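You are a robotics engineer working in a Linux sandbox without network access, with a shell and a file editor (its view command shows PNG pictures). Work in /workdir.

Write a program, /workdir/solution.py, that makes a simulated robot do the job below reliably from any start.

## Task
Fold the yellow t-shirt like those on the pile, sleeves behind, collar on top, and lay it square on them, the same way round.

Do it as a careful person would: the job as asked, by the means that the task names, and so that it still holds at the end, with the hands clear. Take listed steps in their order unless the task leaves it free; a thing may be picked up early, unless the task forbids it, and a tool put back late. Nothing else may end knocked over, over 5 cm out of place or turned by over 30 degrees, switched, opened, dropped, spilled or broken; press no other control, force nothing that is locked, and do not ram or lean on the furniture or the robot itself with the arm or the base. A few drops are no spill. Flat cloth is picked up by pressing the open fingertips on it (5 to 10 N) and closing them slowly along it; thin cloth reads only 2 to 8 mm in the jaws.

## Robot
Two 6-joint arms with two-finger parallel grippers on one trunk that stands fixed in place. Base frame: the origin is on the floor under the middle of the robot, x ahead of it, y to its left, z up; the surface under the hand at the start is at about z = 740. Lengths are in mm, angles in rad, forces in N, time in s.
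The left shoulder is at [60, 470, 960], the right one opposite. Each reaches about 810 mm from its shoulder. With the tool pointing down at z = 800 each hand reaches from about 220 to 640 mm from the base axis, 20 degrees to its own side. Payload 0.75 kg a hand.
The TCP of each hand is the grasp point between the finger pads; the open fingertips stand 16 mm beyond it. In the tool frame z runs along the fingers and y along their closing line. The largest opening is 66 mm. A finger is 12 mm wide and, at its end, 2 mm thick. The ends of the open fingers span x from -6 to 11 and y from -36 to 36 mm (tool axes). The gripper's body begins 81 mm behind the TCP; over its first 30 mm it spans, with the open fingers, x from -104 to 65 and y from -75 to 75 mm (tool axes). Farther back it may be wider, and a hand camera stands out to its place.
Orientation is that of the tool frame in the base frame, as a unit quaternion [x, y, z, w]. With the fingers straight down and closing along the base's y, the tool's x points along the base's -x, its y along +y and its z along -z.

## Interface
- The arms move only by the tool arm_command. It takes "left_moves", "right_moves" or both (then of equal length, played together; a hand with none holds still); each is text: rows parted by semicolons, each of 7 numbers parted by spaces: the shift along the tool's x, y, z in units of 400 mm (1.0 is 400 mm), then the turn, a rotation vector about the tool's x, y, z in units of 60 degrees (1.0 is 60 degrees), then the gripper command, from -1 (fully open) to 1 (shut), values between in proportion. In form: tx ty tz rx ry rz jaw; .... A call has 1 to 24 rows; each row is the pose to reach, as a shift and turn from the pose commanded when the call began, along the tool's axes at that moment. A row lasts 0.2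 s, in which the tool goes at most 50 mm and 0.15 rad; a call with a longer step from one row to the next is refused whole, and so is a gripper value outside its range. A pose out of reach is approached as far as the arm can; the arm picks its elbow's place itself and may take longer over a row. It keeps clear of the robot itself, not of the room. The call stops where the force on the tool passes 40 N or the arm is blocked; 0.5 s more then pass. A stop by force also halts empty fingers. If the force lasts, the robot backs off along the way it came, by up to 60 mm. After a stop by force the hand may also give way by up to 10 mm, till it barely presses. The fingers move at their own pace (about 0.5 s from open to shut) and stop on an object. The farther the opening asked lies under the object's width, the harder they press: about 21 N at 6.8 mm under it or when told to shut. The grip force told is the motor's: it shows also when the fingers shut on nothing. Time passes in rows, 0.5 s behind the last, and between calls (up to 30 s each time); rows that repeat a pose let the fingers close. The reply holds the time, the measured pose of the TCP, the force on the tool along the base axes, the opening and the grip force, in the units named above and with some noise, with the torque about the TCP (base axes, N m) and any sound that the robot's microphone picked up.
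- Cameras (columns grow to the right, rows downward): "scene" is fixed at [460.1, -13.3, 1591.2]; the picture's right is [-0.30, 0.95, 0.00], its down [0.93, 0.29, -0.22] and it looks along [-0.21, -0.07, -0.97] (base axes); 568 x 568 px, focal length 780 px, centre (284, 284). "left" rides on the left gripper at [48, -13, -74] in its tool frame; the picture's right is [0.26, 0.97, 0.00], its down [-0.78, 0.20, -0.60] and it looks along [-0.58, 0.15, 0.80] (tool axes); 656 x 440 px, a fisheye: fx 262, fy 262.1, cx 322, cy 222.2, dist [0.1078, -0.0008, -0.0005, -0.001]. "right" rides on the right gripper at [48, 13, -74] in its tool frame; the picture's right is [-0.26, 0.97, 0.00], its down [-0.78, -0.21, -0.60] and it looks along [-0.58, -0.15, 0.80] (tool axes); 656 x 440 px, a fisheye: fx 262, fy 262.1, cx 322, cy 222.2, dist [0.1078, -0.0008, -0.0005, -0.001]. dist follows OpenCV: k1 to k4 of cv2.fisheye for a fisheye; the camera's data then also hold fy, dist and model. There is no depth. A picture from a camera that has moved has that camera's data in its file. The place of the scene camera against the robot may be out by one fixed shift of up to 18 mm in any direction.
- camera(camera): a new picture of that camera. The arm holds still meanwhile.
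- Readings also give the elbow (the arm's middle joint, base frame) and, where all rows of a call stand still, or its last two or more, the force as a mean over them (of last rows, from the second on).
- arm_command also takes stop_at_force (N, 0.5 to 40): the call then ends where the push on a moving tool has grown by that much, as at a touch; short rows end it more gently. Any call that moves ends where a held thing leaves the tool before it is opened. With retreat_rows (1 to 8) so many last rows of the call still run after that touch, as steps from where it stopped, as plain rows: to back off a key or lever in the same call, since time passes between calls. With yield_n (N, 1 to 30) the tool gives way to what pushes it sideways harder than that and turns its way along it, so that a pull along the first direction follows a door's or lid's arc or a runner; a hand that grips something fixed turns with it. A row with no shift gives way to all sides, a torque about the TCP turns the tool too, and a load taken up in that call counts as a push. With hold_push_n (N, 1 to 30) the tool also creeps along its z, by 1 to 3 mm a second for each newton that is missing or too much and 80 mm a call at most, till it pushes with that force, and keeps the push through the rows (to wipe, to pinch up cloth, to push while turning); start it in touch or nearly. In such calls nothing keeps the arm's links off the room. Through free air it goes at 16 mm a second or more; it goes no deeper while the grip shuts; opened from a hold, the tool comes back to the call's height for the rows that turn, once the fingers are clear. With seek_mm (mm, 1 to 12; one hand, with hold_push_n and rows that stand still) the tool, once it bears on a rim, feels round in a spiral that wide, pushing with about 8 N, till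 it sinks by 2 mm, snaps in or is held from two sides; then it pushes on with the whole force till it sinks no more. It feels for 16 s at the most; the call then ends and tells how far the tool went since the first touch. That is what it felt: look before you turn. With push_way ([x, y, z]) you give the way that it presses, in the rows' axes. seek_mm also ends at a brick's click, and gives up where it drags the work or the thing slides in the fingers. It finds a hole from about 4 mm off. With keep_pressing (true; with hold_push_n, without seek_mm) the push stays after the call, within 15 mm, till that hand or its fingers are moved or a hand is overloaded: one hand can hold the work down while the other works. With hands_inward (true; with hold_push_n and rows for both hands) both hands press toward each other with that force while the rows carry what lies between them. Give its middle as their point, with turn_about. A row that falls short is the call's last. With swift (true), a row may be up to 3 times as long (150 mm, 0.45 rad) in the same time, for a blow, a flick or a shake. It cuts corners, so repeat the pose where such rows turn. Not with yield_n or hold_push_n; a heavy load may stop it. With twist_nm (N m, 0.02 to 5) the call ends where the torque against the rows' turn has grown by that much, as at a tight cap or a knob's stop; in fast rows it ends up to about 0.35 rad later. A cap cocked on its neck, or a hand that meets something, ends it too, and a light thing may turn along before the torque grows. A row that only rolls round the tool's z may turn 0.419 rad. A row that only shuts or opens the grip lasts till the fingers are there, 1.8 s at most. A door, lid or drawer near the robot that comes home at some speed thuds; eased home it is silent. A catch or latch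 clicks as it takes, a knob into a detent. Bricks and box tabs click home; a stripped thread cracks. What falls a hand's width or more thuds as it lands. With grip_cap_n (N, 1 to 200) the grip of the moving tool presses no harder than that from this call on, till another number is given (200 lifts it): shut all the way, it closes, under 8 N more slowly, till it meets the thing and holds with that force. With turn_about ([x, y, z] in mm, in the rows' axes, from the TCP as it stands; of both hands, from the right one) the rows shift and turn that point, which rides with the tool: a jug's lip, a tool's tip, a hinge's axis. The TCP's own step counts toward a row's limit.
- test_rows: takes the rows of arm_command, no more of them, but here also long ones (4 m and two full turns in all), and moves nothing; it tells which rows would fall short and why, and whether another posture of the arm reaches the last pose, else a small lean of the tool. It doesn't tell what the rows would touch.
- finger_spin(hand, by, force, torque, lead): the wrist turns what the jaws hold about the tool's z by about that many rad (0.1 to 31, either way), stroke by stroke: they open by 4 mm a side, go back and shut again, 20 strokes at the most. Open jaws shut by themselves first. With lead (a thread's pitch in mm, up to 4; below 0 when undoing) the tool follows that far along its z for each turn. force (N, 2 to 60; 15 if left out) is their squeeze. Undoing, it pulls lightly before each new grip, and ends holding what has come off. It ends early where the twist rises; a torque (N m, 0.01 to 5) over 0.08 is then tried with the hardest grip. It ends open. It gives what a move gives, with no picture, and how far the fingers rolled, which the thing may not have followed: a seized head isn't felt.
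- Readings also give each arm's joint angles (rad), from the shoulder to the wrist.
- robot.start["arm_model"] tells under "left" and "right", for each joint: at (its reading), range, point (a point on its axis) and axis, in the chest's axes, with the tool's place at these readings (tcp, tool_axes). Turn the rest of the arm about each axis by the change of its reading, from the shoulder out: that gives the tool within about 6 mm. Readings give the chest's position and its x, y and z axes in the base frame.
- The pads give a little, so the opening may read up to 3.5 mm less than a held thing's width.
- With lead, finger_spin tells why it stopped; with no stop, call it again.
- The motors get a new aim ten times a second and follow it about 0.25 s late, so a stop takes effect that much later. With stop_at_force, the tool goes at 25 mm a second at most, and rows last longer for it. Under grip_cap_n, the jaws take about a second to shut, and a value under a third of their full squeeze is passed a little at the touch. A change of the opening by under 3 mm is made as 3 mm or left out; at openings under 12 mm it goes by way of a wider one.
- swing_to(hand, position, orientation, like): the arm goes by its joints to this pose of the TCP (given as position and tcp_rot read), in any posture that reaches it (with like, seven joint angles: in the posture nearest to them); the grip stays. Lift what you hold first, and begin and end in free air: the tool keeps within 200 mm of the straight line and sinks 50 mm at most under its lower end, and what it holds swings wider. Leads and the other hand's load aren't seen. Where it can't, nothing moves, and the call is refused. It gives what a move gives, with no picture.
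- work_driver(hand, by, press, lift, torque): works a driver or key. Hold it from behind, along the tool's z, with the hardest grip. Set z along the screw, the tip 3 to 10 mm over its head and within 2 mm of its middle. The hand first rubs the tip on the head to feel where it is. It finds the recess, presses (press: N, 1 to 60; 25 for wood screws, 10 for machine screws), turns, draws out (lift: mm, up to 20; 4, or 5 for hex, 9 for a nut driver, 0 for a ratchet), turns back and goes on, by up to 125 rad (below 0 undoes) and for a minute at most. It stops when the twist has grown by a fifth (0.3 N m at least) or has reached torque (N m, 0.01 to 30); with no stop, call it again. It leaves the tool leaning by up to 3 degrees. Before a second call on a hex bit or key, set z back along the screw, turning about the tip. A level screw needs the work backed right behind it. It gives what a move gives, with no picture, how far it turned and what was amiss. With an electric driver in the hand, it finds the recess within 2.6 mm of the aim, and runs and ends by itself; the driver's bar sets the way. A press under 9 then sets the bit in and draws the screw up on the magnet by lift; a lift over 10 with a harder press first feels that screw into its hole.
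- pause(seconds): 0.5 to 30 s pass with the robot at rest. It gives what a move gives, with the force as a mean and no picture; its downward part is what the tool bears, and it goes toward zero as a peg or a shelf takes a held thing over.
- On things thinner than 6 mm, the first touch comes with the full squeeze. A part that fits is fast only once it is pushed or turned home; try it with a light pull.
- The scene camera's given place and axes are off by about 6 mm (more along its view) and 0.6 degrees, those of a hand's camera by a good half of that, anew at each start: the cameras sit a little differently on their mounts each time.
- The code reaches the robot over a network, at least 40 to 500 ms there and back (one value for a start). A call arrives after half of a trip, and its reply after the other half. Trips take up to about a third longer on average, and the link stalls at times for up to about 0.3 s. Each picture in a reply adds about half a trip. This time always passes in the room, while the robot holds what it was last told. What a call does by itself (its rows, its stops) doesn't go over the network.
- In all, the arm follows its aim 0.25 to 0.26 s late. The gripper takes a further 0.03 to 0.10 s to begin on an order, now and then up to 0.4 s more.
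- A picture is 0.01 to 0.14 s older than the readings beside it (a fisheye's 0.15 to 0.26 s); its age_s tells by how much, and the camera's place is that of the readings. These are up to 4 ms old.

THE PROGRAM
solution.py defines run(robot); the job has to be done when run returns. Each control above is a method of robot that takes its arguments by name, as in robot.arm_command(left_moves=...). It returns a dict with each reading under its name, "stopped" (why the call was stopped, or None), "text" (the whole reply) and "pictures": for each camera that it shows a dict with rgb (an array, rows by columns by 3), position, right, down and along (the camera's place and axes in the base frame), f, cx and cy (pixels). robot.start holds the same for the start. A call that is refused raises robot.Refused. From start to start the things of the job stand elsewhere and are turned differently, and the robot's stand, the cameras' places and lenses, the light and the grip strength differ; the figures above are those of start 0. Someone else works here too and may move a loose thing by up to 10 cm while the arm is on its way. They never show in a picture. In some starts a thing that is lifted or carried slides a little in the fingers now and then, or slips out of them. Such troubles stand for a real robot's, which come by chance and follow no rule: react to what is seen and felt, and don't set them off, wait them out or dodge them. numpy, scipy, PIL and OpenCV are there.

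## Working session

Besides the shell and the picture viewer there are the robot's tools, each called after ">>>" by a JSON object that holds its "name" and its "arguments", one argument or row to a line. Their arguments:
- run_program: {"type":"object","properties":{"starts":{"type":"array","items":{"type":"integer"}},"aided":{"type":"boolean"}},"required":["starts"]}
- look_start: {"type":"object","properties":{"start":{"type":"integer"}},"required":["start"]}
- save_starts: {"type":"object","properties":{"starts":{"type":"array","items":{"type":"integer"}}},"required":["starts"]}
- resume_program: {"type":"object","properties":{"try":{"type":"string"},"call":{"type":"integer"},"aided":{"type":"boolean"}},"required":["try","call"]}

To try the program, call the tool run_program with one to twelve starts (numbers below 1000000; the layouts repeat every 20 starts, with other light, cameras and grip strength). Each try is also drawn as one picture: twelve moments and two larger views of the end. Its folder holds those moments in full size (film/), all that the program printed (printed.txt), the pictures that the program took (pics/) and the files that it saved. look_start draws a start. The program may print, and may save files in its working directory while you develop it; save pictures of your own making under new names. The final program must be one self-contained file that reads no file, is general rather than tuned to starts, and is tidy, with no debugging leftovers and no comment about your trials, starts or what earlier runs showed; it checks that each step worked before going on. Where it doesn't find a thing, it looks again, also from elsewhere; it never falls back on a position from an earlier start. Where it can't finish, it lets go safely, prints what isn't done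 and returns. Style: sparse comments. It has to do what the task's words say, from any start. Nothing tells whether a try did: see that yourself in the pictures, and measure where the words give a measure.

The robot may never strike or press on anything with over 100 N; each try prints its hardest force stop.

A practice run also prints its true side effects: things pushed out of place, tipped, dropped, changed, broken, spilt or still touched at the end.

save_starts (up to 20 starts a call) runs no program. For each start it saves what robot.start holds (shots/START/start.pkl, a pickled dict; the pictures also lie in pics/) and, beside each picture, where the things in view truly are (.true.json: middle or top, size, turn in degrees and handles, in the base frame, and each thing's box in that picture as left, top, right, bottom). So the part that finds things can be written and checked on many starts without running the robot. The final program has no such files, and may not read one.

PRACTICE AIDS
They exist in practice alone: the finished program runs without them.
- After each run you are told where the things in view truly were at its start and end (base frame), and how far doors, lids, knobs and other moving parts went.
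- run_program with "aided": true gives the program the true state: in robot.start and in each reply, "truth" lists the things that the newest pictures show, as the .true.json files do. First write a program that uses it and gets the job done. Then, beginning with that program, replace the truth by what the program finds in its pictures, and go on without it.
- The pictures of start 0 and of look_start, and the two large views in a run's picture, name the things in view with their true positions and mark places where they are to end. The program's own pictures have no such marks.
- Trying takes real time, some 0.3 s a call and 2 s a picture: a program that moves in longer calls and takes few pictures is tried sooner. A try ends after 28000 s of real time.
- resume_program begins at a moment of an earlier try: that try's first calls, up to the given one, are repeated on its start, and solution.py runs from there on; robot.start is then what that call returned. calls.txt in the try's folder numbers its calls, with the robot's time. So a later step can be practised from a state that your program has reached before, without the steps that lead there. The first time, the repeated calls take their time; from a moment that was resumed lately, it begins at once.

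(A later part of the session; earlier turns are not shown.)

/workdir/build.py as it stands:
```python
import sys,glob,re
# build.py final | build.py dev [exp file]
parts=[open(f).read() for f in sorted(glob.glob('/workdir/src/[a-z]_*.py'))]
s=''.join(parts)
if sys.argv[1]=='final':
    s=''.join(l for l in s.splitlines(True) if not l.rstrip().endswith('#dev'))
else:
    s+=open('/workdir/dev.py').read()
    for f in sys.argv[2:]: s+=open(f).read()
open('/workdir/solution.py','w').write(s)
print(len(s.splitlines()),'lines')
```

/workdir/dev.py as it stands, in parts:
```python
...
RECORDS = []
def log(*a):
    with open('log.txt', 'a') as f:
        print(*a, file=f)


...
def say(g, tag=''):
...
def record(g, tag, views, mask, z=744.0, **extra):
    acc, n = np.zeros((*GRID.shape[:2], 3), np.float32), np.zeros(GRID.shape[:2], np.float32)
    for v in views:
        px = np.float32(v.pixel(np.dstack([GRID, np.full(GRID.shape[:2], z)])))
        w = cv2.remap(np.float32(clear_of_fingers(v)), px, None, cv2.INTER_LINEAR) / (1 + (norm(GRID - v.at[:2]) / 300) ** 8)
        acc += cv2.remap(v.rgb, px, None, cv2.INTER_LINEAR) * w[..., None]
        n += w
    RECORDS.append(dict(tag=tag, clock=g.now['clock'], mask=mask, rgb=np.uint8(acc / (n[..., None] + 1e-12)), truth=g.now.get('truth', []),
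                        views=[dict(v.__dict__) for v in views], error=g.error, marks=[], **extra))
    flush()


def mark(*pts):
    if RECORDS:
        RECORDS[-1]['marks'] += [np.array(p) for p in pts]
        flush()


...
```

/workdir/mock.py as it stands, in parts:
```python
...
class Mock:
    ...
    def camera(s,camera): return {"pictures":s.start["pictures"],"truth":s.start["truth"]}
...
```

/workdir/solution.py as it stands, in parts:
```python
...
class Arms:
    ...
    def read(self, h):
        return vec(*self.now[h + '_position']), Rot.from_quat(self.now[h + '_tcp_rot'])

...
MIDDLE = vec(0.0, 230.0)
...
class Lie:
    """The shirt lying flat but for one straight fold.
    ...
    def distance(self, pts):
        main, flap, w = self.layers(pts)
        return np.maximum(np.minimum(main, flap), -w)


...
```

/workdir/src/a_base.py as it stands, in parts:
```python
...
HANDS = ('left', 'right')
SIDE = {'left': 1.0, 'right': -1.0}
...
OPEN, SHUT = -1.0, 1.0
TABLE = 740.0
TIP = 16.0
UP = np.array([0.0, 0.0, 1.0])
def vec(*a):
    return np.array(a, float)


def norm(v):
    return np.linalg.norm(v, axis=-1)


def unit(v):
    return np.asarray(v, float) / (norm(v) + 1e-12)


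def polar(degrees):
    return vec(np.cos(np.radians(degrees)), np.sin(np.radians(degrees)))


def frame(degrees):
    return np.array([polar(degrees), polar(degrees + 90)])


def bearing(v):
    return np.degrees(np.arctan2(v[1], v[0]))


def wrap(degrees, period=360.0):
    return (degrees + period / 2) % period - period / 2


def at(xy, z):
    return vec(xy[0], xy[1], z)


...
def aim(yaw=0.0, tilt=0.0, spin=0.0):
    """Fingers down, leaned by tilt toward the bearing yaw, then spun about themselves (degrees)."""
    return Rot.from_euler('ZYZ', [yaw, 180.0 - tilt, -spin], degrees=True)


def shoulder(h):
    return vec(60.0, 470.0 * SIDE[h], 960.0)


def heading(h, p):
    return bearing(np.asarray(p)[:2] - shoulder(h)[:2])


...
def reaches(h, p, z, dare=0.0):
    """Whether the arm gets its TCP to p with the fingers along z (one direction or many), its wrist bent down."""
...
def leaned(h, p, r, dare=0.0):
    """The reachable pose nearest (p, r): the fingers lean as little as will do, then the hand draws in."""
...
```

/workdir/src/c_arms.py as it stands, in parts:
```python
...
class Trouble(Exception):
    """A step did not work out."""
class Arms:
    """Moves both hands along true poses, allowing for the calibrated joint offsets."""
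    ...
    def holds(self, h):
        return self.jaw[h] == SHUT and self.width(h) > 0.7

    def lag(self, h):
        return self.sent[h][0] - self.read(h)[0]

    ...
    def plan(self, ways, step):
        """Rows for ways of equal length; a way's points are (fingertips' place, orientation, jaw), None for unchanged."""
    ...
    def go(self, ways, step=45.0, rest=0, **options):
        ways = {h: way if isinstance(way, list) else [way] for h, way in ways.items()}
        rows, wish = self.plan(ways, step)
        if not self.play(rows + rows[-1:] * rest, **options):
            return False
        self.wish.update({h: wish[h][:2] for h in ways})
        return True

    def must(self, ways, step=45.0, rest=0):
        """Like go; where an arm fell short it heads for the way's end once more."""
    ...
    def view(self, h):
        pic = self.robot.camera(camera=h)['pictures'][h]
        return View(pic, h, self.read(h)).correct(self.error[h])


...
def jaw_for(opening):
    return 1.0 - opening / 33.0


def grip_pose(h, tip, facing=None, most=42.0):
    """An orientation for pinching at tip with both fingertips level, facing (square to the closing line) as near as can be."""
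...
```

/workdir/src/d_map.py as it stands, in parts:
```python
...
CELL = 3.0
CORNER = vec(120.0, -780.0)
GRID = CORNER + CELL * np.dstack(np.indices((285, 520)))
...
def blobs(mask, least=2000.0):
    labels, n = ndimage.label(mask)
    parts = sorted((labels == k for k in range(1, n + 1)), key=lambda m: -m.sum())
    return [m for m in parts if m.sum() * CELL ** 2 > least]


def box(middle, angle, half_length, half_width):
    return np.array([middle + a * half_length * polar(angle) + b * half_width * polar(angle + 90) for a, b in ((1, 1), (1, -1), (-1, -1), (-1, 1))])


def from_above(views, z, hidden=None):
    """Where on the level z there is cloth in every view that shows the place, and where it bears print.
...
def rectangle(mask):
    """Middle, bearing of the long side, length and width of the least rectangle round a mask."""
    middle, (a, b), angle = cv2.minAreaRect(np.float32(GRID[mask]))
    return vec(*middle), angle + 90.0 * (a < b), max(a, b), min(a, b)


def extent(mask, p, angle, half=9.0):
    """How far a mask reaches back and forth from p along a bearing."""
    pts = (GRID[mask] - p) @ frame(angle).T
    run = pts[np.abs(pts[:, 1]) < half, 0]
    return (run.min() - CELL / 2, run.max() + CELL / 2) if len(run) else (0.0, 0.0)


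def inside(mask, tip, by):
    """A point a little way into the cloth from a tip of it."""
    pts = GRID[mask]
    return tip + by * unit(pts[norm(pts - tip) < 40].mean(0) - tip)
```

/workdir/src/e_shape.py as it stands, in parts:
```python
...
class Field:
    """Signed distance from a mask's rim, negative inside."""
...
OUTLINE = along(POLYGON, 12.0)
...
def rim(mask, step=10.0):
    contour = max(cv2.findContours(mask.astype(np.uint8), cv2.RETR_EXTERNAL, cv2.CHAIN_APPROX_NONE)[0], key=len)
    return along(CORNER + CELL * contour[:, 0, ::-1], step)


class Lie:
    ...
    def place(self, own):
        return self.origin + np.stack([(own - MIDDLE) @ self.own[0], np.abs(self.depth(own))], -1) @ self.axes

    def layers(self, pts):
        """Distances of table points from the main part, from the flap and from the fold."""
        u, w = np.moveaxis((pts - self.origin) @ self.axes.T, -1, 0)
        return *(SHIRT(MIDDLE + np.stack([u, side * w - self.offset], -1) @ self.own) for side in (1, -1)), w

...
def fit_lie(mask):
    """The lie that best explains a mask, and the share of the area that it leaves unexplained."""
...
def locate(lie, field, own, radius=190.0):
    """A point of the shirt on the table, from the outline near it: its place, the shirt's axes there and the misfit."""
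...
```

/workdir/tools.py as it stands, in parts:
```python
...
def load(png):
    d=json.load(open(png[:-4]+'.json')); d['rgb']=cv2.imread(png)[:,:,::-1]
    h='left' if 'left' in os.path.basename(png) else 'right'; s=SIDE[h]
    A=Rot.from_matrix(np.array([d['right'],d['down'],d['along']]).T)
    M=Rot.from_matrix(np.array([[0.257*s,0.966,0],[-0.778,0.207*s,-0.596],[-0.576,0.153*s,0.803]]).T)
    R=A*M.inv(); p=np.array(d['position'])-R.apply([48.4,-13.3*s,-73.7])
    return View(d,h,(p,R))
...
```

```bash
cd /workdir; mkdir -p old/src2; cp src/*.py old/src2/
cat > src/f_hands.py <<'E'


# ---------------------------------------------------------------- handling cloth

SIGHTS = [((380, 330, 1215), 90, 20), ((300, 380, 1235), 70, 15), ((430, 300, 1135), 90, 15), ((450, 430, 1035), 90, 0), ((450, 430, 1035), 0, 0),
          ((350, 250, 920), 0, 0), ((550, 200, 920), 30, 20), ((450, 200, 985), 30, 10), ((300, 200, 1135), 30, 10), ((260, 300, 1235), 0, 10)]
CHEST = 258.0


def pinchable(h, xy):
    return xy[0] > CHEST and grip_pose(h, at(xy, TABLE)) is not None


def within_reach(h, tip):
    p = tip - TIP * at(polar(heading(h, tip)), 0.0)
    return tip[0] >= CHEST and norm(leaned(h, p, aim(heading(h, tip)))[0] - p) < 1.0


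class Hands(Arms):
    def __init__(self, robot):
        super().__init__(robot)
        self.facing = {}

    def calibrate(self):
        views = []
        for (x, y, z), yaw, tilt in SIGHTS:
            self.must({h: (vec(x, y * SIDE[h], z), aim(-yaw * SIDE[h], tilt), SHUT) for h in HANDS}, rest=1)
            views += [self.view(h) for h in HANDS]
        self.error, self.edges, miss = calibrate(views)
        log('edges', self.edges.round(), np.degrees(np.percentile(miss, [50, 90])).round(2), len(miss))  #dev

    def survey(self, right=-130.0, left=300.0):
        """Pictures of the table from the free hands, which stand at these y."""
        y, views = {'left': left, 'right': right}, []
        hands = [h for h in HANDS if h not in self.facing]
        for x, z, tilt in (({'left': 270, 'right': 250}, {'left': 1190, 'right': 1150}, -3), (dict.fromkeys(HANDS, 270), dict.fromkeys(HANDS, 1235), 22)):
            self.must({h: (vec(x[h], y[h], z[h]), aim(0, tilt), SHUT) for h in hands}, step=49, rest=1)
            views += [self.view(h) for h in hands]
        return views

    def together(self, way, **options):
        self.must({h: [point[h] for point in way] for h in way[0]}, **options)

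    def pinch(self, spots, opening=34.0, level=TABLE):
        """spots: for each hand a place and the bearing that the pinched ridge should have (or None)."""
        ways, jaw, give = {}, jaw_for(opening), {}
        mark(*[xy for xy, _ in spots.values()])  #dev
        for h, (xy, facing) in spots.items():
            r = grip_pose(h, at(xy, level), facing)
            if r is None:
                raise Trouble('a place on the cloth is out of reach')
            # The soft joints give more, and let the tips creep outward, the farther the arm reaches.
            give[h] = (norm(xy - shoulder(h)[:2]) / 500) ** 1.4
            tip = at(xy - 8 * polar(heading(h, xy)), level)
            ways[h] = [(tip + 130 * UP, r, jaw), (tip + 20 * UP,), (tip - 13 * give[h] * UP,)]
        for h in HANDS:
            if h not in spots and h not in self.facing:
                ways[h] = [(vec(280, 440 * SIDE[h], 1190), aim(0, 10)), (), ()]
        self.must(ways, rest=1)
        say(self, 'down')  #dev
        self.facing.update({h: bearing(self.wish[h][1].apply((0, 1, 0))) - 90 for h in spots})
        deeper = {h: np.clip((16 - self.now[h + '_contact_force'][2]) * give[h], 0.0, 12.0) for h in spots}
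        self.must({h: [(self.wish[h][0] + (dz - deeper[h]) * UP, None, jaw + (SHUT - jaw) * share)
                       for dz, share in ((0, 0), (-1.5, 0), (-3, 0.35), (-1.5, 0.7), (0, 1), (1.5, 1), (3, 1))] for h in spots})
        say(self, 'pinched')  #dev
        self.check_hold()

    def check_hold(self):
        if not all(self.holds(h) for h in self.facing):
            raise Trouble('the fingers hold nothing')

    def release(self, hands, opening=24.0):
        self.must({h: [(None, None, jaw_for(opening)), *((self.wish[h][0] + dz * UP,) for dz in (2, 40, 130))] for h in hands})
        for h in hands:
            self.facing.pop(h, None)

    def let_go(self):
        """Put down whatever is held, in the middle of the table."""
        holding = [h for h in self.facing if self.holds(h)]
        for h in set(self.facing) - set(holding):
            self.go({h: [(None, None, jaw_for(24)), (vec(300, 440 * SIDE[h], self.wish[h][0][2] + 100),)]})
        if holding:
            shift = vec(440, 140, TABLE + 70) - np.mean([self.tip(h) for h in holding], 0)
            self.go({h: [(self.tip(h) + at(shift, 40),), (self.tip(h) + shift,)] for h in holding})
            self.go({h: [(None, None, jaw_for(45)), (), (self.wish[h][0] + 130 * UP,)] for h in holding})
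        self.facing = {}

    def span(self):
        return norm(self.tip('left') - self.tip('right'))

    def trail(self):
        """Let the cloth hang from the left hand and draw it out to the left."""
        r = aim(-45, 10)
        self.facing['left'] = -45.0
        self.must({'left': [((self.wish['left'][0] + vec(420, -60, 1250)) / 2 + 60 * UP, r), (vec(420, -60, 1330),)]}, rest=2)
        self.must({'left': (vec(420, 440, 940),)})
        self.check_hold()

    def lay(self, end, angle, toward, depth, span=None):
        """Hang the cloth between both hands and draw it flat toward the robot (-1) or away from it (1).

        The right hand ends at end, the left one at the bearing angle from it. Without span, the hands part till the cloth is taut.
        """
        turn = wrap(angle - bearing(self.tip('left') - self.tip('right')))
        r = {h: aim(np.clip(wrap(self.facing[h] + turn + 45 * SIDE[h]), -100, 100) - 45 * SIDE[h]) for h in HANDS}

        def pair(back, up, span):
            right = end - back * toward * polar(angle - 90)
            return {'right': (at(right, TABLE + up), r['right']), 'left': (at(right + span * polar(angle), TABLE + up), r['left'])}

        slack, top = min(self.span(), span or 520.0), depth + 35
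        room = next((back for back in np.arange(depth + 50, 200, -5.0) if all(within_reach(h, p) for h, (p, _) in pair(back, top, span or 560.0).items())), 200.0)
        hang = pair(room, top, slack)
        self.together([{h: (self.wish[h][0] + 70 * UP,) for h in HANDS},
                       {h: (at((self.wish[h][0] + hang[h][0]) / 2, TABLE + 0.85 * depth), r[h]) for h in HANDS}, hang])
        if span is None:
            span, pull = slack, 0.0
            while span < 560 and pull < 13:
                span += 30
                self.must(pair(room, top, span))
                pull = (self.lag('left') - self.lag('right'))[:2] @ polar(angle)
                log('   span', round(span), 'lag', round(pull), self.width('left'), self.width('right'))  #dev
            span -= 1.5 * max(pull, 0.0)
        self.together([pair(room, top, span)] * 3 + [pair(room, min(top, room + 10), span), pair(40, 24, span), pair(12, 12, span), pair(0, 8, span - 18)])
        say(self, f'laid {span:.0f} room {room:.0f}')  #dev
        self.check_hold()
        self.release(HANDS)

    def tuck(self, end, angle):
        """Swing the cloth on the robot's side of the hands in under the rest, then draw the new fold to end and angle."""
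        start = {h: self.tip(h)[:2] for h in HANDS}
        along, span = bearing(start['left'] - start['right']), self.span()

        def rolled(back, up):
            return {h: (at(start[h] + back * polar(along - 90) + 10 * SIDE[h] * polar(along), TABLE + up),) for h in HANDS}

        def drawn(back, up, spread):
            ends = {'right': end - spread * polar(angle), 'left': end + (span + spread) * polar(angle)}
            return {h: (at(ends[h] + back * polar(angle - 90), TABLE + up), Rot.from_euler('z', angle - along, degrees=True) * self.wish[h][1]) for h in HANDS}

        self.together([rolled(*p) for p in ((5, 45), (35, 110), (95, 170), (150, 190), (155, 175), (30, 32), (-10, 16))]
                      + [drawn(12, 12, 10), drawn(0, 10, 2)], step=35)
        say(self, 'tucked')  #dev
        self.check_hold()
        self.release(HANDS)
E
cat > src/g_job.py <<'E'


# ---------------------------------------------------------------- the pile

PILE_HALF = vec(122.0, 107.0)
PILE_TOP = TABLE + 41


class Pile:
    """Its middle and the bearing of its collar."""

    def __init__(self, middle, angle):
        self.middle, self.angle = middle, angle

    def corners(self, margin=0.0):
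        return box(self.middle, self.angle, *(PILE_HALF + margin))

    def solid(self):
        return np.array([at(corner, z) for corner in self.corners(14.0) for z in (TABLE, PILE_TOP + 4)])


def find_pile(views):
    mask, printed = from_above(views, PILE_TOP - 2)
    for part in blobs(mask, 30000):
        middle, angle, length, width = rectangle(part)
        if 208 < length < 250 and 190 < width < 235 and part.sum() * CELL ** 2 > 0.88 * length * width and (part & printed).sum() > 300:
            # The print lies toward the end away from the collar.
            collar = bearing(middle - GRID[part & printed].mean(0))
            return Pile(middle, collar + wrap(angle - collar, 90.0))
    return None


def push_way(pile, goal):
    """The way of the open fingertips for one push on a side that takes the pile toward goal."""
    shift, turn = goal.middle - pile.middle, wrap(goal.angle - pile.angle)
    side = round(wrap(bearing(shift) - pile.angle - turn / 2) / 90)
    inward = pile.angle + 90 * side
    depth, half = PILE_HALF[::-1] if side % 2 else PILE_HALF
    turn = np.clip(turn, -0.25 * norm(shift), 0.25 * norm(shift))
    ahead, aside = shift @ frame(inward + turn / 2).T
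    aside = np.clip(aside, -0.47 * ahead, 0.47 * ahead)
    shift = vec(ahead, aside) @ frame(inward + turn / 2)
    # The push goes through the pile's middle, or past it by as much as the turn needs.
    offset = np.clip(-depth * aside / ahead - 88.0 ** 2 * np.radians(turn) / ahead, 55 - half, half - 55)

    def point(share, gap, up):
        angle = inward + share * turn
        return at(pile.middle + share * shift + vec(-depth - gap, offset) @ frame(angle), TABLE + up), angle

    points = [point(0, 45, 150), point(0, 38, 16), *(point(s, 6, 16) for s in np.linspace(0, 1, 5)), point(1, 32, 20), point(1, 50, 150)]
    back = abs(wrap(inward - heading('right', points[1][0]))) > 100
    for lean in (20, 14, 8, 2, -4, -10, -16, -22):
        way = [(p, aim(angle + 180, -lean) if back else aim(angle, lean), OPEN) for p, angle in points]
        if all(reaches('right', p - r.apply(TIP * UP), r.apply(UP)) for p, r, _ in way[1:-1]):
            break
    return way


# ---------------------------------------------------------------- the job

HEM_CORNER, SHOULDER_SEAM, PRINT = vec(171.0, 0.0), vec(150.0, 398.0), vec(0.0, 325.0)
FOLD_LINE = {'left': vec(116.0, 15.0), 'right': vec(108.0, 416.0)}
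STRIP_WIDTH = {'left': 212.0, 'right': 216.0}


class Shirt:
    """What a survey shows of the shirt."""

    def __init__(self, mask, printed):
        self.mask, self.field = mask, Field(mask, CORNER, CELL)
        self.lie, self.misfit = fit_lie(mask)
        self.face_up = (printed & mask & (norm(GRID - self.lie.place(PRINT)) < 80)).sum() * CELL ** 2 > 2500
        self.far = 1.0 if self.lie.place(vec(100, 230))[0] > self.lie.place(vec(-100, 230))[0] else -1.0
        self.collar = bearing(self.lie.place(vec(0, 330)) - self.lie.place(vec(0, 130)))
        mark(self.lie.place(OUTLINE))  #dev
        log('   lie', self.lie.numbers.round(), f'misfit {self.misfit:.3f} up {self.face_up} collar {self.collar:.0f}')  #dev

    def bare(self, own, margin=12.0):
        """Whether no other part of the shirt lies on or under this point of it."""
        main, flap, _ = self.lie.layers(self.lie.place(own))
        return (flap if self.lie.depth(own) > 0 else main) > margin

    def graspable(self, own):
        return self.bare(own) or abs(self.lie.depth(own)) < 50

    def hem_corner(self, side):
        spot = self.lie.place(HEM_CORNER * (side, 1))
        pts = GRID[self.mask & (norm(GRID - spot) < 55)]
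        if len(pts) == 0:
            return None
        return inside(self.mask, pts[np.argmax(pts @ unit(spot - self.lie.place(vec(110 * side, 70))))], 17.0)

    def point(self, own):
        spot, _, misfit = locate(self.lie, self.field, own)
        pts = GRID[self.field.d < -12]
        return (spot if self.field(spot[None])[0] < -12 else pts[np.argmin(norm(pts - spot))]), misfit


def hold_line(left, right):
    """Spots for pinching a line between both hands; None if they can't take it."""
    if left is None or not (pinchable('left', left) and pinchable('right', right)) or not 15 < bearing(left - right) < 165:
        return None
    return {'left': (left, bearing(left - right)), 'right': (right, bearing(left - right))}


class Job(Hands):
    def __init__(self, robot):
        super().__init__(robot)
        self.pile = self.home = None
        self.loaded = False

    # ------------------------------------------------------------ looking

    def find_pile(self):
        for y in (-300, -130, -480, 0):
            self.pile = self.home = find_pile(self.survey(y))
            if self.pile:
                log('pile', self.pile.middle.round(), round(self.pile.angle))  #dev
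                return
        raise Trouble('the pile is not to be seen')

    def look(self, tag='', z=TABLE + 4):
        """The shirt's outline on the level z, and its print."""
        for right, left in ((-130, 300), (-350, 450), (-30, 200)):
            views = self.survey(right, left)
            pile = find_pile(views)
            if pile and norm(pile.middle - self.pile.middle) > 30:
                self.home = Pile(self.home.middle + pile.middle - self.pile.middle, self.home.angle + pile.angle - self.pile.angle)
                self.pile = pile
                log('PILE MOVED', pile.middle.round())  #dev
            mask, printed = from_above(views, z, self.pile.solid())
            parts = blobs(mask, 5000)
            if parts:
                record(self, tag, views, parts[0], z)  #dev
                say(self, f'look {len(RECORDS) - 1} {tag} area {parts[0].sum() * 9e-3:.0f}')  #dev
                return parts[0], printed
        raise Trouble('the shirt is not to be seen')

    def see_pile(self, expected):
        """Measure the pile from above it; with the shirt on it, the outline of both."""
        views = self.survey(min(expected.middle[1] - 30, -130))
        mask, _ = from_above(views, PILE_TOP + (14 if self.loaded else -2))
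        near = blobs(mask & (np.abs((GRID - expected.middle) @ frame(expected.angle).T) < PILE_HALF + 90).all(-1), 25000)
        record(self, 'pile', views, near[0] if near else mask, PILE_TOP + 14 * self.loaded)  #dev
        pile = None if self.loaded else find_pile(views)
        if pile is None and near:
            middle, angle, _, _ = rectangle(near[0])
            pile = Pile(middle, expected.angle + wrap(angle - expected.angle, 90.0)) if self.loaded else expected
        if pile is None:
            raise Trouble('the pile is not to be seen')
        self.pile = pile
        mark(pile.corners())  #dev
        say(self, f'pile {pile.middle.round()} {pile.angle:.0f} expected {expected.middle.round()} {expected.angle:.0f}')  #dev

    # ------------------------------------------------------------ the pile

    def slide_pile(self, goal, leeway):
        """Push the pile to goal, within leeway along x and y."""
        for _ in range(4):
            off = goal.middle - self.pile.middle
            if (np.abs(off) < leeway).all():
                return
            way = push_way(self.pile, goal)
            self.must({'right': way[:2]}, step=49)
            self.must({'right': way[2:]}, step=28)
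            self.see_pile(Pile(self.pile.middle + way[-3][0][:2] - way[2][0][:2], goal.angle))
        if (np.abs(goal.middle - self.pile.middle) > 1.5 * vec(*leeway)).any():
            raise Trouble('the pile does not slide to its place')

    def make_room(self):
        over = self.pile.corners()[:, 1].max() + 185
        if over > 0:
            y = max(self.pile.middle[1] - over - 25, self.edges[3] + 150)
            self.slide_pile(Pile(vec(min(self.pile.middle[0], 440), y), 0.0), (100, 20))

    # ------------------------------------------------------------ opening the shirt out

    def far_end(self):
        pts = GRID[mask := self.look('trail')[0]]
        pts = pts[norm(pts - pts[np.argmin(pts[:, 1])]) < 150]
        return inside(mask, pts[np.argmax(norm(pts - self.tip('left')[:2]))], 13.0)

    def shake_out(self, shirt):
        """Hang the shirt from a corner, take its lowest point too and lay it down stretched between them."""
        corners = [shirt.hem_corner(side) for side in (1, -1) if shirt.misfit < 0.15 and shirt.graspable(HEM_CORNER * (side, 1))]
        corners = [p for p in corners if p is not None and pinchable('left', p)]
        if not corners:
            pts = rim(shirt.mask)
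            pts = pts[(norm(pts - shoulder('left')[:2]) < 680) & (pts[:, 0] > CHEST + 10)]
            if len(pts) == 0:
                raise Trouble('the shirt is out of reach')
            self.pinch({'left': (inside(shirt.mask, pts[np.argmax(norm(pts - GRID[shirt.mask].mean(0)))], 24.0), None)}, 50.0)
            self.trail()
            corners = [self.far_end()]
            self.must({'left': (vec(420, 480, TABLE + 70),)})
            self.release(['left'], 45.0)
        self.pinch({'left': (corners[0], None)})
        self.trail()
        self.pinch({'right': (self.far_end(), None)})
        self.lay(vec(650, -140), 98, 1, 330)

    def side_to_hold(self, shirt):
        """A side of the shirt with its hem corner for the left hand and its shoulder for the right one."""
        for side in (-shirt.far, shirt.far) if shirt.face_up else (shirt.far, -shirt.far):
            if shirt.graspable(HEM_CORNER * (side, 1)) and shirt.graspable(SHOULDER_SEAM * (side, 1)):
                spots = hold_line(shirt.hem_corner(side), shirt.point(SHOULDER_SEAM * (side, 1))[0])
                if spots:
                    return spots
        return None

    def first_fold_line(self, shirt):
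        """The far side's fold line, if the shirt lies open, face up and with its collar to the right."""
        own = {h: FOLD_LINE[h] * (shirt.far, 1) for h in HANDS}
        if not (shirt.face_up and shirt.misfit < 0.13 and abs(wrap(shirt.collar + 90)) < 35
                and all(shirt.lie.depth(p) > 30 and shirt.bare(p, 25.0) for p in own.values())):
            return None
        (left, a), (right, b) = (shirt.point(own[h]) for h in HANDS)
        log('   local', round(a, 1), round(b, 1))  #dev
        return hold_line(left, right) if max(a, b) < 8 else None

    def open_out(self):
        for _ in range(9):
            shirt = Shirt(*self.look('open'))
            line = self.first_fold_line(shirt)
            if line:
                return line
            stop_if_late(self)  #dev
            side = self.side_to_hold(shirt) if shirt.misfit < 0.22 else None
            if side:
                self.pinch(side)
                self.lay(vec(282, -70), 90, -1, 415, 402)
            else:
                self.shake_out(shirt)
        raise Trouble('the shirt does not open out')

    # ------------------------------------------------------------ folding

    def fold_sides(self, line):
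        self.pinch(line)
        self.lay(vec(635, -90), 98, 1, 370, self.span() + 28)
        shirt = Shirt(*self.look('s3'))
        if shirt.misfit > 0.12 or not shirt.face_up or not 70 < shirt.lie.offset < 135:
            raise Trouble('the first side did not fold')
        side = np.sign(shirt.lie.depth(vec(100, 230)) - shirt.lie.depth(vec(-100, 230)))
        spots = {h: shirt.point(FOLD_LINE[h] * (side, 1))[0] for h in HANDS}
        along = bearing(spots['left'] - spots['right'])
        for h in HANDS:
            near, far = extent(shirt.mask, spots[h] - 10 * SIDE[h] * polar(along), along - 90)
            log('   ', h, 'edges', round(near), round(far))  #dev
            spots[h] = spots[h] + max(far - STRIP_WIDTH[h], near + 45) * polar(along - 90)
        line = hold_line(spots['left'], spots['right'])
        if line is None:
            raise Trouble('the second fold line is out of reach')
        self.pinch(line)
        self.tuck(vec(345, -58), 100)

    def measure_strip(self):
        mask, _ = self.look('strip', TABLE + 10)
        middle, angle, length, _ = rectangle(mask)
        collar = wrap(angle + 90, 180.0) - 90
        widths = [np.ptp(extent(mask, middle + s * polar(collar), collar + 90)) for s in (-200, -100, 0, 100, 170)]
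        log('   strip', middle.round(), round(collar), round(length), np.round(widths))  #dev
        if not (430 < length < 500 and min(widths) > 175 and max(widths) < 248):
            raise Trouble('the sides did not fold straight')
        return mask, collar

    def halve(self, mask, collar):
        """Lift the strip by its middle line and drape it on the pile, the hem's half under the collar's."""
        middle, across = rectangle(mask)[0], collar + 90
        fold = middle + (extent(mask, middle, collar, 25.0)[1] - 230) * polar(collar)
        near, far = extent(mask, fold, across)
        self.pinch({'right': (fold + (near + 36) * polar(across), across), 'left': (fold + (far - 36) * polar(across), across)}, 54.0)
        offset = {h: (self.tip(h)[:2] - fold) @ polar(across) - (near + far) / 2 + 8 * SIDE[h] for h in HANDS}
        turn = wrap(self.pile.angle - collar)
        r = {'right': aim(self.facing['right'] + turn, 35), 'left': aim(self.facing['left'] + turn, -20)}

        def over_pile(ahead, up):
            return {h: (at(self.pile.middle + vec(ahead, offset[h]) @ frame(self.pile.angle), PILE_TOP + up), r[h]) for h in HANDS}

        self.together([{h: (at(self.wish[h][0], PILE_TOP + 250),) for h in HANDS}, over_pile(125, 260)], rest=2)
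        say(self, f'hang {np.round([over_pile(125, 260)[h][0] for h in HANDS]).tolist()}')  #dev
        self.check_hold()
        self.loaded = True
        self.together([over_pile(-77, 40), over_pile(-102, 20)], step=35, rest=1)
        say(self, f'draped {np.round([over_pile(-102, 20)[h][0] for h in HANDS]).tolist()}')  #dev
        self.release(HANDS)

    def fold_onto_pile(self):
        self.make_room()
        self.fold_sides(self.open_out())
        strip, collar = self.measure_strip()
        self.slide_pile(Pile(vec(400, min(GRID[strip][:, 1].min() - 128, -195)), 8.0), (28, 14))
        self.halve(strip, collar)
        self.see_pile(self.pile)
        self.robot.camera(camera='scene')  #dev


def run(robot):
    job = Job(robot)
    job.calibrate()
    job.find_pile()
    for _ in range(6):
        try:
            job.fold_onto_pile()
            break
        except Trouble as trouble:
            log('TROUBLE', trouble)  #dev
            job.let_go()
            if job.loaded or late(job):  #dev
                break  #dev
    job.slide_pile(job.home, (20, 20))
E
cat >> dev.py <<'E'


LATE = 330


def late(g):
    return g.now['clock'] > LATE


def stop_if_late(g):
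    if late(g):
        raise Trouble('late')
E
sed -i 's/clear_of_fingers(v)), px/v.clear), px/; s/views=\[dict(v.__dict__) for v in views\]/views=[{k: x for k, x in v.__dict__.items() if k not in ("cloth", "clear", "shown")} for v in views]/' dev.py
python build.py dev; cat mock.py
```

```text
1084 lines
import pickle,sys,numpy as np,runpy,os,copy,json
from scipy.spatial.transform import Rotation as Rot
class Refused(Exception): pass
class Mock:
    Refused=Refused
    def __init__(s,n=12):
        s.start=pickle.load(open(f'/workdir/shots/{n}/start.pkl','rb'))
        s.start['truth']=json.load(open(f'/workdir/shots/{n}/pics/000_scene.true.json'))['things']
        s.st=dict(s.start); s.t=0; s.n=0
    def arm_command(s,**k):
        s.st=dict(s.st); s.n+=1
        for h in ('left','right'):
            if h+'_moves' not in k: continue
            rows=np.array([[float(x) for x in r.split()] for r in k[h+'_moves'].split(';')])
            assert len(rows)<=24 and rows.shape[1]==7 and abs(rows[:,6]).max()<=1
            P=np.vstack([np.zeros(3),rows[:,:3]*400]); R=Rot.from_rotvec(np.vstack([np.zeros(3),rows[:,3:6]*np.pi/3]))
            m=3 if k.get('swift') else 1
            assert np.linalg.norm(np.diff(P,axis=0),axis=1).max()<=50*m and (R[:-1].inv()*R[1:]).magnitude().max()<=0.15*m,'step'
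            r0=Rot.from_quat(s.st[h+'_tcp_rot'])
            s.st[h+'_position']=list(np.array(s.st[h+'_position'])+r0.apply(P[-1])); s.st[h+'_tcp_rot']=list((r0*R[-1]).as_quat())
            s.st[h+'_grip_width']=max(4.0,33*(1-rows[-1,6]))
        s.t+=len(rows)*0.2+0.6; s.st['clock']=s.t
        return s.st
    def camera(s,camera): return {"pictures":s.start["pictures"],"truth":s.start["truth"]}
    def pause(s,seconds): s.t+=seconds; return s.st
if __name__=='__main__':
    os.makedirs('/tmp/mock',exist_ok=True); os.chdir('/tmp/mock')
    if os.path.exists('log.txt'): os.remove('log.txt')
    m=Mock(int(sys.argv[1]) if len(sys.argv)>1 else 12); runpy.run_path('/workdir/solution.py')['run'](m); print('ok',m.t,m.n)
```

```bash
cd /workdir; cat > dry.py <<'E'
import mock,glob,os,sys,pickle,numpy as np,cv2
os.makedirs('/tmp/mock',exist_ok=True); os.chdir('/tmp/mock'); os.system('rm -f log.txt rec*')
ns={}; exec(compile(open('/workdir/solution.py').read(),'solution.py','exec'),ns); globals().update({k:v for k,v in ns.items() if k[0]!='_'})
ns['calibrate']=lambda v:({h:np.zeros(12) for h in ('left','right')},np.array([212.,847,610,-618]),np.zeros(3))
ns['record']=lambda *a,**k:None
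ns['Arms'].view=lambda s,h:None
rec=lambda d,i:pickle.load(open(f'/workdir/runs/{d}/rec{i:03d}.pkl','rb'))['mask']
def rect(c,a,l,w): return (np.abs((GRID-c)@frame(a).T)<(l/2,w/2)).all(-1)
def lie_mask(a,b,pa,pb,up):
    # fold through own points a,b lying at table points pa,pb (cloth to the left of pa->pb)
    best=None
    for sl in (bearing(b-a),):
        off=-((a-MIDDLE)@polar(sl+90)); l=Lie(sl,off,bearing(pb-pa),0,0); l=Lie(sl,off,bearing(pb-pa),*(pa-l.place(a)))
    m=l.distance(GRID)<0
    return m,(m&(norm(GRID-l.place(vec(0,325)))<45))&up
Z=np.zeros(GRID.shape[:2],bool)
pile=Pile(vec(*map(float,sys.argv[1:3])),float(sys.argv[3]))
seq=[(rec('009_start4',0),Z),(rect(vec(430,330),90,400,130),Z),(rect(vec(430,230),90,500,130),Z),
 lie_mask(vec(154,412),vec(-171,0),vec(650,-140),vec(650,-140)+525*polar(98),False),
 lie_mask(vec(157,14),vec(150,398),vec(282,314),vec(282,-70),False),
 lie_mask(vec(157,14),vec(150,398),vec(282,314),vec(282,-70),True),
 lie_mask(vec(108,416),vec(116,15),vec(635,-90),vec(635,-90)+401*polar(98),True),
 (rect(vec(420,150),100,462,212),Z)]
state={'pile':pile}
def from_above_(views,z,hidden=None):
    if hidden is None:
        p=state['pile']; m=rect(p.middle,p.angle,228,210); return m,m&(norm(GRID-p.middle+40*polar(p.angle))<50)
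    return seq.pop(0) if len(seq)>1 else seq[0]
ns['from_above']=from_above_
pw=ns['push_way']
def push_way_(p,goal):
    w=pw(p,goal); f=lambda r:bearing(r.apply((0,1,0)))
    t=wrap(f(w[-3][1])-f(w[2][1])); state['pile']=Pile(w[-3][0][:2]+(p.middle-w[2][0][:2])@frame(t),p.angle+t)
    log('push',w[2][0].round(),w[-3][0].round(),'z',w[2][1].apply(UP).round(2),'turn',round(t)); return w
ns['push_way']=push_way_
od=ns['Arms'].order
def order(s,h,tip,r):
    p,q=od(s,h,tip,r); d=norm(p+q.apply(16*UP)-tip)
    if d>6: log('   SHORT',h,tip.round(),round(d))
    return p,q
ns['Arms'].order=order
m=mock.Mock(13); ns['run'](m); print(m.t,m.n)
E
python dry.py 498 -317 -6; cut -c1-150 /tmp/mock/log.txt | awk '!/SHORT/ || ++n%4==1' | head -90
```

```text
edges [ 212.  847.  610. -618.] [0. 0.] 3
pile [ 498. -317.] -6
[26.4 0s] look -1 open area 29 | l [ 270  300 1235] d[0 0 0] F[0 0 0] w4.0 | r [ 270 -130 1235] d[0 0 0] F[-1  0  0] w4.0
     own [[365, 218, 742], [440, 239, 741], [465, 119, 741], [382, 287, 743]] neck [540, 168, 742] open 0.17 top 868.0
   lie [270.  -1. 122. 654. 113.] misfit 2.016 up False collar -58
[30.0 2s] down | l [476 137 726] d[0 0 0] F[0 0 0] w49.99995 | r [ 280 -440 1190] d[0 0 0] F[-1  0  0] w4.0
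     own [[365, 218, 742], [440, 239, 741], [465, 119, 741], [382, 287, 743]] neck [540, 168, 742] open 0.17 top 868.0
[32.0 2s] pinched | l [476 137 717] d[0 0 0] F[0 0 0] w4.0 | r [ 280 -440 1190] d[0 0 0] F[-1  0  0] w4.0
     own [[365, 218, 742], [440, 239, 741], [465, 119, 741], [382, 287, 743]] neck [540, 168, 742] open 0.17 top 868.0
[45.6 2s] look -1 trail area 52 | l [420 440 940] d[0 0 0] F[0 0 0] w4.0 | r [ 270 -130 1235] d[0 0 0] F[-1  0  0] w4.0
     own [[365, 218, 742], [440, 239, 741], [465, 119, 741], [382, 287, 743]] neck [540, 168, 742] open 0.17 top 868.0
[51.8 2s] down | l [476 146 726] d[0 0 0] F[0 0 0] w33.9999 | r [ 280 -440 1190] d[0 0 0] F[-1  0  0] w4.0
     own [[365, 218, 742], [440, 239, 741], [465, 119, 741], [382, 287, 743]] neck [540, 168, 742] open 0.17 top 868.0
[53.8 2s] pinched | l [476 146 717] d[0 0 0] F[0 0 0] w4.0 | r [ 280 -440 1190] d[0 0 0] F[-1  0  0] w4.0
     own [[365, 218, 742], [440, 239, 741], [465, 119, 741], [382, 287, 743]] neck [540, 168, 742] open 0.17 top 868.0
[67.6 2s] look -1 trail area 65 | l [420 440 940] d[0 0 0] F[0 0 0] w4.0 | r [ 270 -130 1235] d[0 0 0] F[-1  0  0] w4.0
     own [[365, 218, 742], [440, 239, 741], [465, 119, 741], [382, 287, 743]] neck [540, 168, 742] open 0.17 top 868.0
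[71.2 2s] down | l [420 440 940] d[0 0 0] F[0 0 0] w4.0 | r [477 -15 722] d[0 0 0] F[-1  0  0] w33.9999
     own [[365, 218, 742], [440, 239, 741], [465, 119, 741], [382, 287, 743]] neck [540, 168, 742] open 0.17 top 868.0
[73.2 2s] pinched | l [420 440 940] d[0 0 0] F[0 0 0] w4.0 | r [477 -15 713] d[0 0 0] F[-1  0  0] w4.0
     own [[365, 218, 742], [440, 239, 741], [465, 119, 741], [382, 287, 743]] neck [540, 168, 742] open 0.17 top 868.0
   span 541 lag 0 4.0 4.0
   span 571 lag 0 4.0 4.0
[81.6 2s] laid 571 room 315 | l [573 408 748] d[0 0 0] F[0 0 0] w4.0 | r [ 649 -140  748] d[0 0 0] F[-1  0  0] w4.0
     own [[365, 218, 742], [440, 239, 741], [465, 119, 741], [382, 287, 743]] neck [540, 168, 742] open 0.17 top 868.0
[87.8 2s] look -1 open area 97 | l [ 270  300 1235] d[0 0 0] F[0 0 0] w4.0 | r [ 270 -130 1235] d[0 0 0] F[-1  0  0] w4.0
     own [[365, 218, 742], [440, 239, 741], [465, 119, 741], [382, 287, 743]] neck [540, 168, 742] open 0.17 top 868.0
   lie [232.  -8.  98. 617.  96.] misfit 0.003 up False collar -88Traceback (most recent call last):
  File "/workdir/dry.py", line 42, in <module>
    m=mock.Mock(13); ns['run'](m); print(m.t,m.n)
                     ~~~~~~~~~^^^
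  File "solution.py", line 1000, in run
    job.fold_onto_pile()
    ~~~~~~~~~~~~~~~~~~^^
  File "solution.py", line 986, in fold_onto_pile
    self.fold_sides(self.open_out())
                    ~~~~~~~~~~~~~^^
  File "solution.py", line 924, in open_out
    side = self.side_to_hold(shirt) if shirt.misfit < 0.22 else None
           ~~~~~~~~~~~~~~~~~^^^^^^^
  File "solution.py", line 901, in side_to_hold
    if shirt.graspable(HEM_CORNER * (side, 1)) and shirt.graspable(SHOULDER_SEAM * (side, 1)):
       ~~~~~~~~~~~~~~~^^^^^^^^^^^^^^^^^^^^^^^^
  File "solution.py", line 780, in graspable
    return self.bare(own) or abs(self.lie.depth(own)) < 50
           ~~~~~~~~~^^^^^
  File "solution.py", line 776, in bare
    main, flap, _ = self.lie.layers(self.lie.place(own))
                    ~~~~~~~~~~~~~~~^^^^^^^^^^^^^^^^^^^^^
  File "solution.py", line 496, in layers
    return *(SHIRT(MIDDLE + np.stack([u, side * w - self.offset], -1) @ self.own) for side in (1, -1)), w
           ^^^^^^^^^^^^^^^^^^^^^^^^^^^^^^^^^^^^^^^^^^^^^^^^^^^^^^^^^^^^^^^^^^^^^^^^^^^^^^^^^^^^^^^^^^^^^^
  File "solution.py", line 496, in <genexpr>
    return *(SHIRT(MIDDLE + np.stack([u, side * w - self.offset], -1) @ self.own) for side in (1, -1)), w
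             ~~~~~^^^^^^^^^^^^^^^^^^^^^^^^^^^^^^^^^^^^^^^^^^^^^^^^^^^^^^^^^^^^^^^
  File "solution.py", line 462, in __call__
    return ndimage.map_coordinates(self.d, np.moveaxis((pts - self.corner) / self.cell, -1, 0), order=1, mode='nearest')
           ~~~~~~~~~~~~~~~~~~~~~~~^^^^^^^^^^^^^^^^^^^^^^^^^^^^^^^^^^^^^^^^^^^^^^^^^^^^^^^^^^^^^^^^^^^^^^^^^^^^^^^^^^^^^^
    raise RuntimeError('input and output rank must be > 0')
RuntimeError: input and output rank must be > 0
```

```bash
cd /workdir; python - <<'E'
s=open('src/e_shape.py').read()
s=s.replace("""        return ndimage.map_coordinates(self.d, np.moveaxis((pts - self.corner) / self.cell, -1, 0), order=1, mode='nearest')""",
"""        cells = (pts.reshape(-1, 2) - self.corner).T / self.cell
        return ndimage.map_coordinates(self.d, cells, order=1, mode='nearest').reshape(pts.shape[:-1])""")
open('src/e_shape.py','w').write(s)
s=open('src/g_job.py').read()
s=s.replace("self.field(spot[None])[0]","self.field(spot)")
open('src/g_job.py','w').write(s)
E
python build.py dev; python dry.py 498 -317 -6; grep -v " own " /tmp/mock/log.txt | cut -c1-150 | awk '!/SHORT/ || ++n%3==1' | sed -n '17,90p'
```

```text
1085 lines
240.39999999999986 90
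   lie [232.  -8.  98. 617.  96.] misfit 0.003 up False collar -88
[91.6 2s] down | l [563 363 726] d[0 0 0] F[0 0 0] w33.9999 | r [389  18 723] d[0 0 0] F[-1  0  0] w33.9999
[93.6 2s] pinched | l [563 363 717] d[0 0 0] F[0 0 0] w4.0 | r [389  18 714] d[0 0 0] F[-1  0  0] w4.0
[103.8 2s] laid 402 room 415 | l [282 314 748] d[0 0 0] F[0 0 0] w4.0 | r [282 -70 748] d[0 0 0] F[-1  0  0] w4.0
[110.2 3s] look -1 open area 151 | l [ 270  300 1235] d[0 0 0] F[0 0 0] w4.0 | r [ 270 -130 1235] d[0 0 0] F[-1  0  0] w4.0
   lie [ 91. 149. -90. 285.  95.] misfit 0.005 up False collar -91
[114.4 3s] down | l [589 311 725] d[0 0 0] F[0 0 0] w33.9999 | r [575 -81 721] d[0 0 0] F[-1  0  0] w33.9999
[116.4 3s] pinched | l [589 311 716] d[0 0 0] F[0 0 0] w4.0 | r [575 -81 712] d[0 0 0] F[-1  0  0] w4.0
[126.4 3s] laid 402 room 415 | l [282 314 748] d[0 0 0] F[0 0 0] w4.0 | r [282 -70 748] d[0 0 0] F[-1  0  0] w4.0
[133.0 3s] look -1 open area 151 | l [ 270  300 1235] d[0 0 0] F[0 0 0] w4.0 | r [ 270 -130 1235] d[0 0 0] F[-1  0  0] w4.0
   lie [ 91. 149. -90. 285.  95.] misfit 0.005 up True collar -91
   local 0.9 0.5
[137.2 3s] down | l [548 311 726] d[0 0 0] F[0 0 0] w33.9999 | r [533 -99 723] d[0 0 0] F[-1  0  0] w33.9999
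[139.2 3s] pinched | l [548 311 717] d[0 0 0] F[0 0 0] w4.0 | r [533 -99 714] d[0 0 0] F[-1  0  0] w4.0
[146.4 3s] laid 438 room 315 | l [577 326 748] d[0 0 0] F[0 0 0] w4.0 | r [634 -90 748] d[0 0 0] F[-1  0  0] w4.0
[153.8 3s] look -1 s3 area 134 | l [ 270  300 1235] d[0 0 0] F[0 0 0] w4.0 | r [ 270 -130 1235] d[0 0 0] F[-1  0  0] w4.0
   lie [269. 107.  98. 608.  92.] misfit 0.012 up True collar -81
    left edges -57 233
    right edges -64 218
[158.4 4s] down | l [364 279 732] d[0 0 0] F[0 0 0] w33.9999 | r [ 418 -131  727] d[0 0 0] F[-1  0  0] w33.9999
[160.4 4s] pinched | l [364 279 725] d[0 0 0] F[0 0 0] w4.0 | r [ 418 -131  718] d[0 0 0] F[-1  0  0] w4.0
[165.6 4s] tucked | l [273 351 750] d[0 0 0] F[0 0 0] w4.0 | r [345 -60 750] d[0 0 0] F[-1  0  0] w4.0
[172.4 4s] look -1 strip area 98 | l [ 270  300 1235] d[0 0 0] F[0 0 0] w4.0 | r [ 270 -130 1235] d[0 0 0] F[-1  0  0] w4.0
   strip [420. 150.] -80 462 [215. 215. 214. 215. 215.]
push [ 553. -436.  756.] [ 533. -323.  756.] z [ 0.04  0.34 -0.94] turn 14
[185.0 4s] pile [ 450. -220.] 8 expected [ 478. -203.] 8 | l [ 270  300 1235] d[0 0 0] F[0 0 0] w4.0 | r [ 270 -233 1235] d[0 0 0] F[-1  0  0] w4.0
push [ 579. -217.  756.] [ 529. -218.  756.] z [ 0.17  0.02 -0.98] turn 0
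[195.6 4s] pile [ 400. -221.] 8 expected [ 400. -221.] 8 | l [ 270  300 1235] d[0 0 0] F[0 0 0] w4.0 | r [ 270 -251 1235] d[0 0 0] F[-1  0  0] w4.0
[199.6 4s] down | l [484 165 726] d[0 0 0] F[0 0 0] w53.999880000000005 | r [347 128 720] d[0 0 0] F[-1  0  0] w53.999880000000005
[201.6 4s] pinched | l [484 165 717] d[0 0 0] F[0 0 0] w4.0 | r [347 128 711] d[0 0 0] F[-1  0  0] w4.0
[208.0 4s] hang [[513.0, -130.0, 1041.0], [535.0, -286.0, 1041.0]] | l [ 513 -130 1040] d[0 0 0] F[0 0 0] w4.0 | r [ 535 -286 1041] d[0 0 0] F[-1  0  
[210.8 4s] draped [[289.0, -163.0, 801.0], [311.0, -318.0, 801.0]] | l [ 289 -162  801] d[0 0 0] F[0 0 0] w4.0 | r [ 311 -318  801] d[0 0 0] F[-1  0  
[218.2 4s] pile [ 400. -221.] 8 expected [ 400. -221.] 8 | l [ 270  300 1235] d[0 0 0] F[0 0 0] w4.0 | r [ 270 -251 1235] d[0 0 0] F[-1  0  0] w4.0
push [ 353. -113.  756.] [ 429. -202.  756.] z [ 0.05 -0.34 -0.94] turn -14
[231.0 4s] pile [ 448. -318.] -6 expected [ 475. -310.] -6 | l [ 270  300 1235] d[0 0 0] F[0 0 0] w4.0 | r [ 270 -340 1235] d[0 0 0] F[-1  0  0] w4.0
push [ 319. -320.  756.] [ 369. -319.  756.] z [ 0.14 -0.01 -0.99] turn 0
[240.4 4s] pile [ 498. -317.] -6 expected [ 498. -317.] -6 | l [ 270  300 1235] d[0 0 0] F[0 0 0] w4.0 | r [ 270 -347 1235] d[0 0 0] F[-1  0  0] w4.0
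```

```bash
cd /workdir; python - <<'E'
s=open('src/f_hands.py').read()
a=s.index("        def pair(back, up, span):\n            right = end"); b=s.index("        self.together([{h: (self.wish[h][0] + 70 * UP,)")
s=s[:a]+'''        def place(h, back, up, span):
            return at(end - back * toward * polar(angle - 90) + (h == 'left') * span * polar(angle), TABLE + up)

        def pair(back, up, span):
            return {h: (place(h, min(back, room[h], min(room.values()) + 60), up, span), r[h]) for h in HANDS}

        slack, top, full = min(self.span(), span or 520.0), depth + 35, depth + 50
        room = {h: next((back for back in np.arange(full, 200, -5.0) if within_reach(h, place(h, back, top, span or 560.0))), 200.0) for h in HANDS}
        hang = pair(full, top, slack)
'''+s[b:]
s=s.replace("self.must(pair(room, top, span))","self.must(pair(full, top, span))")
s=s.replace("self.together([pair(room, top, span)] * 3 + [pair(room, min(top, room + 10), span), pair(40, 24, span), pair(12, 12, span), pair(0, 8, span - 18)])",
"low = min(top, room['right'] + 5)\n        self.together([pair(full, top, span)] * 3 + [pair(full, low, span), pair(40, 24, span), pair(12, 12, span), pair(0, 8, span - 18)])")
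s=s.replace("f'laid {span:.0f} room {room:.0f}'","f'laid {span:.0f} room {list(room.values())}'")
open('src/f_hands.py','w').write(s)
s=open('src/g_job.py').read()
s=s.replace('''    """The way of the open fingertips for one push on a side that takes the pile toward goal."""''','''    """The way of the open fingertips for one push on a side that takes the pile toward goal, and where the pile should end."""''')
s=s.replace("            break\n    return way\n","            break\n    return way, Pile(pile.middle + shift, pile.angle + turn)\n")
s=s.replace("way = push_way(self.pile, goal)","way, expected = push_way(self.pile, goal)")
s=s.replace("self.see_pile(Pile(self.pile.middle + way[-3][0][:2] - way[2][0][:2], goal.angle))","self.see_pile(expected)")
open('src/g_job.py','w').write(s)
s=open('dry.py').read()
s=s.replace("w=pw(p,goal);","w,e=pw(p,goal);").replace("round(t)); return w","round(t)); return w,e")
open('dry.py','w').write(s)
E
cat > exp/p1.py <<'E'


def run(robot):
    g = Arms(robot)
    g.must({'right': (vec(330, -250, 900), aim(0, 0), OPEN), 'left': (vec(330, 250, 900), aim(0, 0), OPEN)})
    for h, y, z, yaw, lean in [('right', -200, 756, 0, 0), ('right', -200, 756, 0, 15), ('right', -200, 756, 0, -12), ('right', -330, 756, 0, 0), ('right', -330, 756, 0, 15),
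                            ('right', -60, 750, 90, 0), ('right', -60, 750, 90, 25), ('right', -200, 756, 90, 0), ('left', 330, 750, -90, 0), ('left', 330, 750, 0, 0), ('left', 330, 750, 90, 0),
                            ('left', 330, 1130, -90, 0), ('right', -100, 1130, 90, 0), ('left', -150, 800, 100, -25), ('right', -300, 800, 120, 35), ('right', 130, 750, 30, 40)]:
        rows, _ = g.plan({h: [(vec(380, y, max(z, 800)), aim(yaw, lean)), (vec(380, y, z),)]}, 49)
        ok = None
        for x in range(340, 120, -15):
            p, r = g.order(h, vec(x, y, z), aim(yaw, lean))
            p0, r0 = g.sent[h]
            row = (*r0.inv().apply(p - p0) / 400, *(r0.inv() * r).as_rotvec() * 3 / np.pi, -1)
            t = robot.test_rows(**{h + '_moves': ' '.join(f'{n:.5f}' for n in row)})['text']
            if 'body' in t or 'short' in t:
                log(h, y, z, yaw, lean, 'last ok', ok, t[:160].replace('\n', ' '))
                break
            ok = x
        else:
            log(h, y, z, yaw, lean, 'all ok')
E
python build.py dev exp/p1.py
```

```text
1109 lines
```

>>> {"name": "run_program", "arguments": {
  "starts": [12],
  "aided": true
}}

```text
start 12: the program ran to its end; ended at 68 s after 159 calls; force stops 0; side effects: none; picture: runs/025_start12/film.png
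truly, at the start (base frame, mm): yellow t-shirt middle [382.0, 55.0, 775.0], its own corners (two of the hem, then the upper outer ends) [[303.0, 35.0, 742.0], [370.0, 75.0, 741.0], [426.0, -35.0, 741.0], [302.0, 106.0, 743.0]], the middle of its top edge [485.0, 32.0, 742.0], 17% lying open; folded yellow t-shirt middle [476.0, -235.0, 771.0], turned -83.0 degrees; folded yellow t-shirt middle [488.0, -225.0, 750.0], turned -86.0 degrees
truly, at the end (base frame, mm): yellow t-shirt middle [382.0, 55.0, 775.0], its own corners (two of the hem, then the upper outer ends) [[303.0, 35.0, 742.0], [370.0, 75.0, 741.0], [426.0, -35.0, 741.0], [302.0, 106.0, 743.0]], the middle of its top edge [485.0, 32.0, 742.0], 17% lying open; folded yellow t-shirt middle [476.0, -235.0, 771.0], turned -83.0 degrees; folded yellow t-shirt middle [488.0, -225.0, 750.0], turned -86.0 degrees
```

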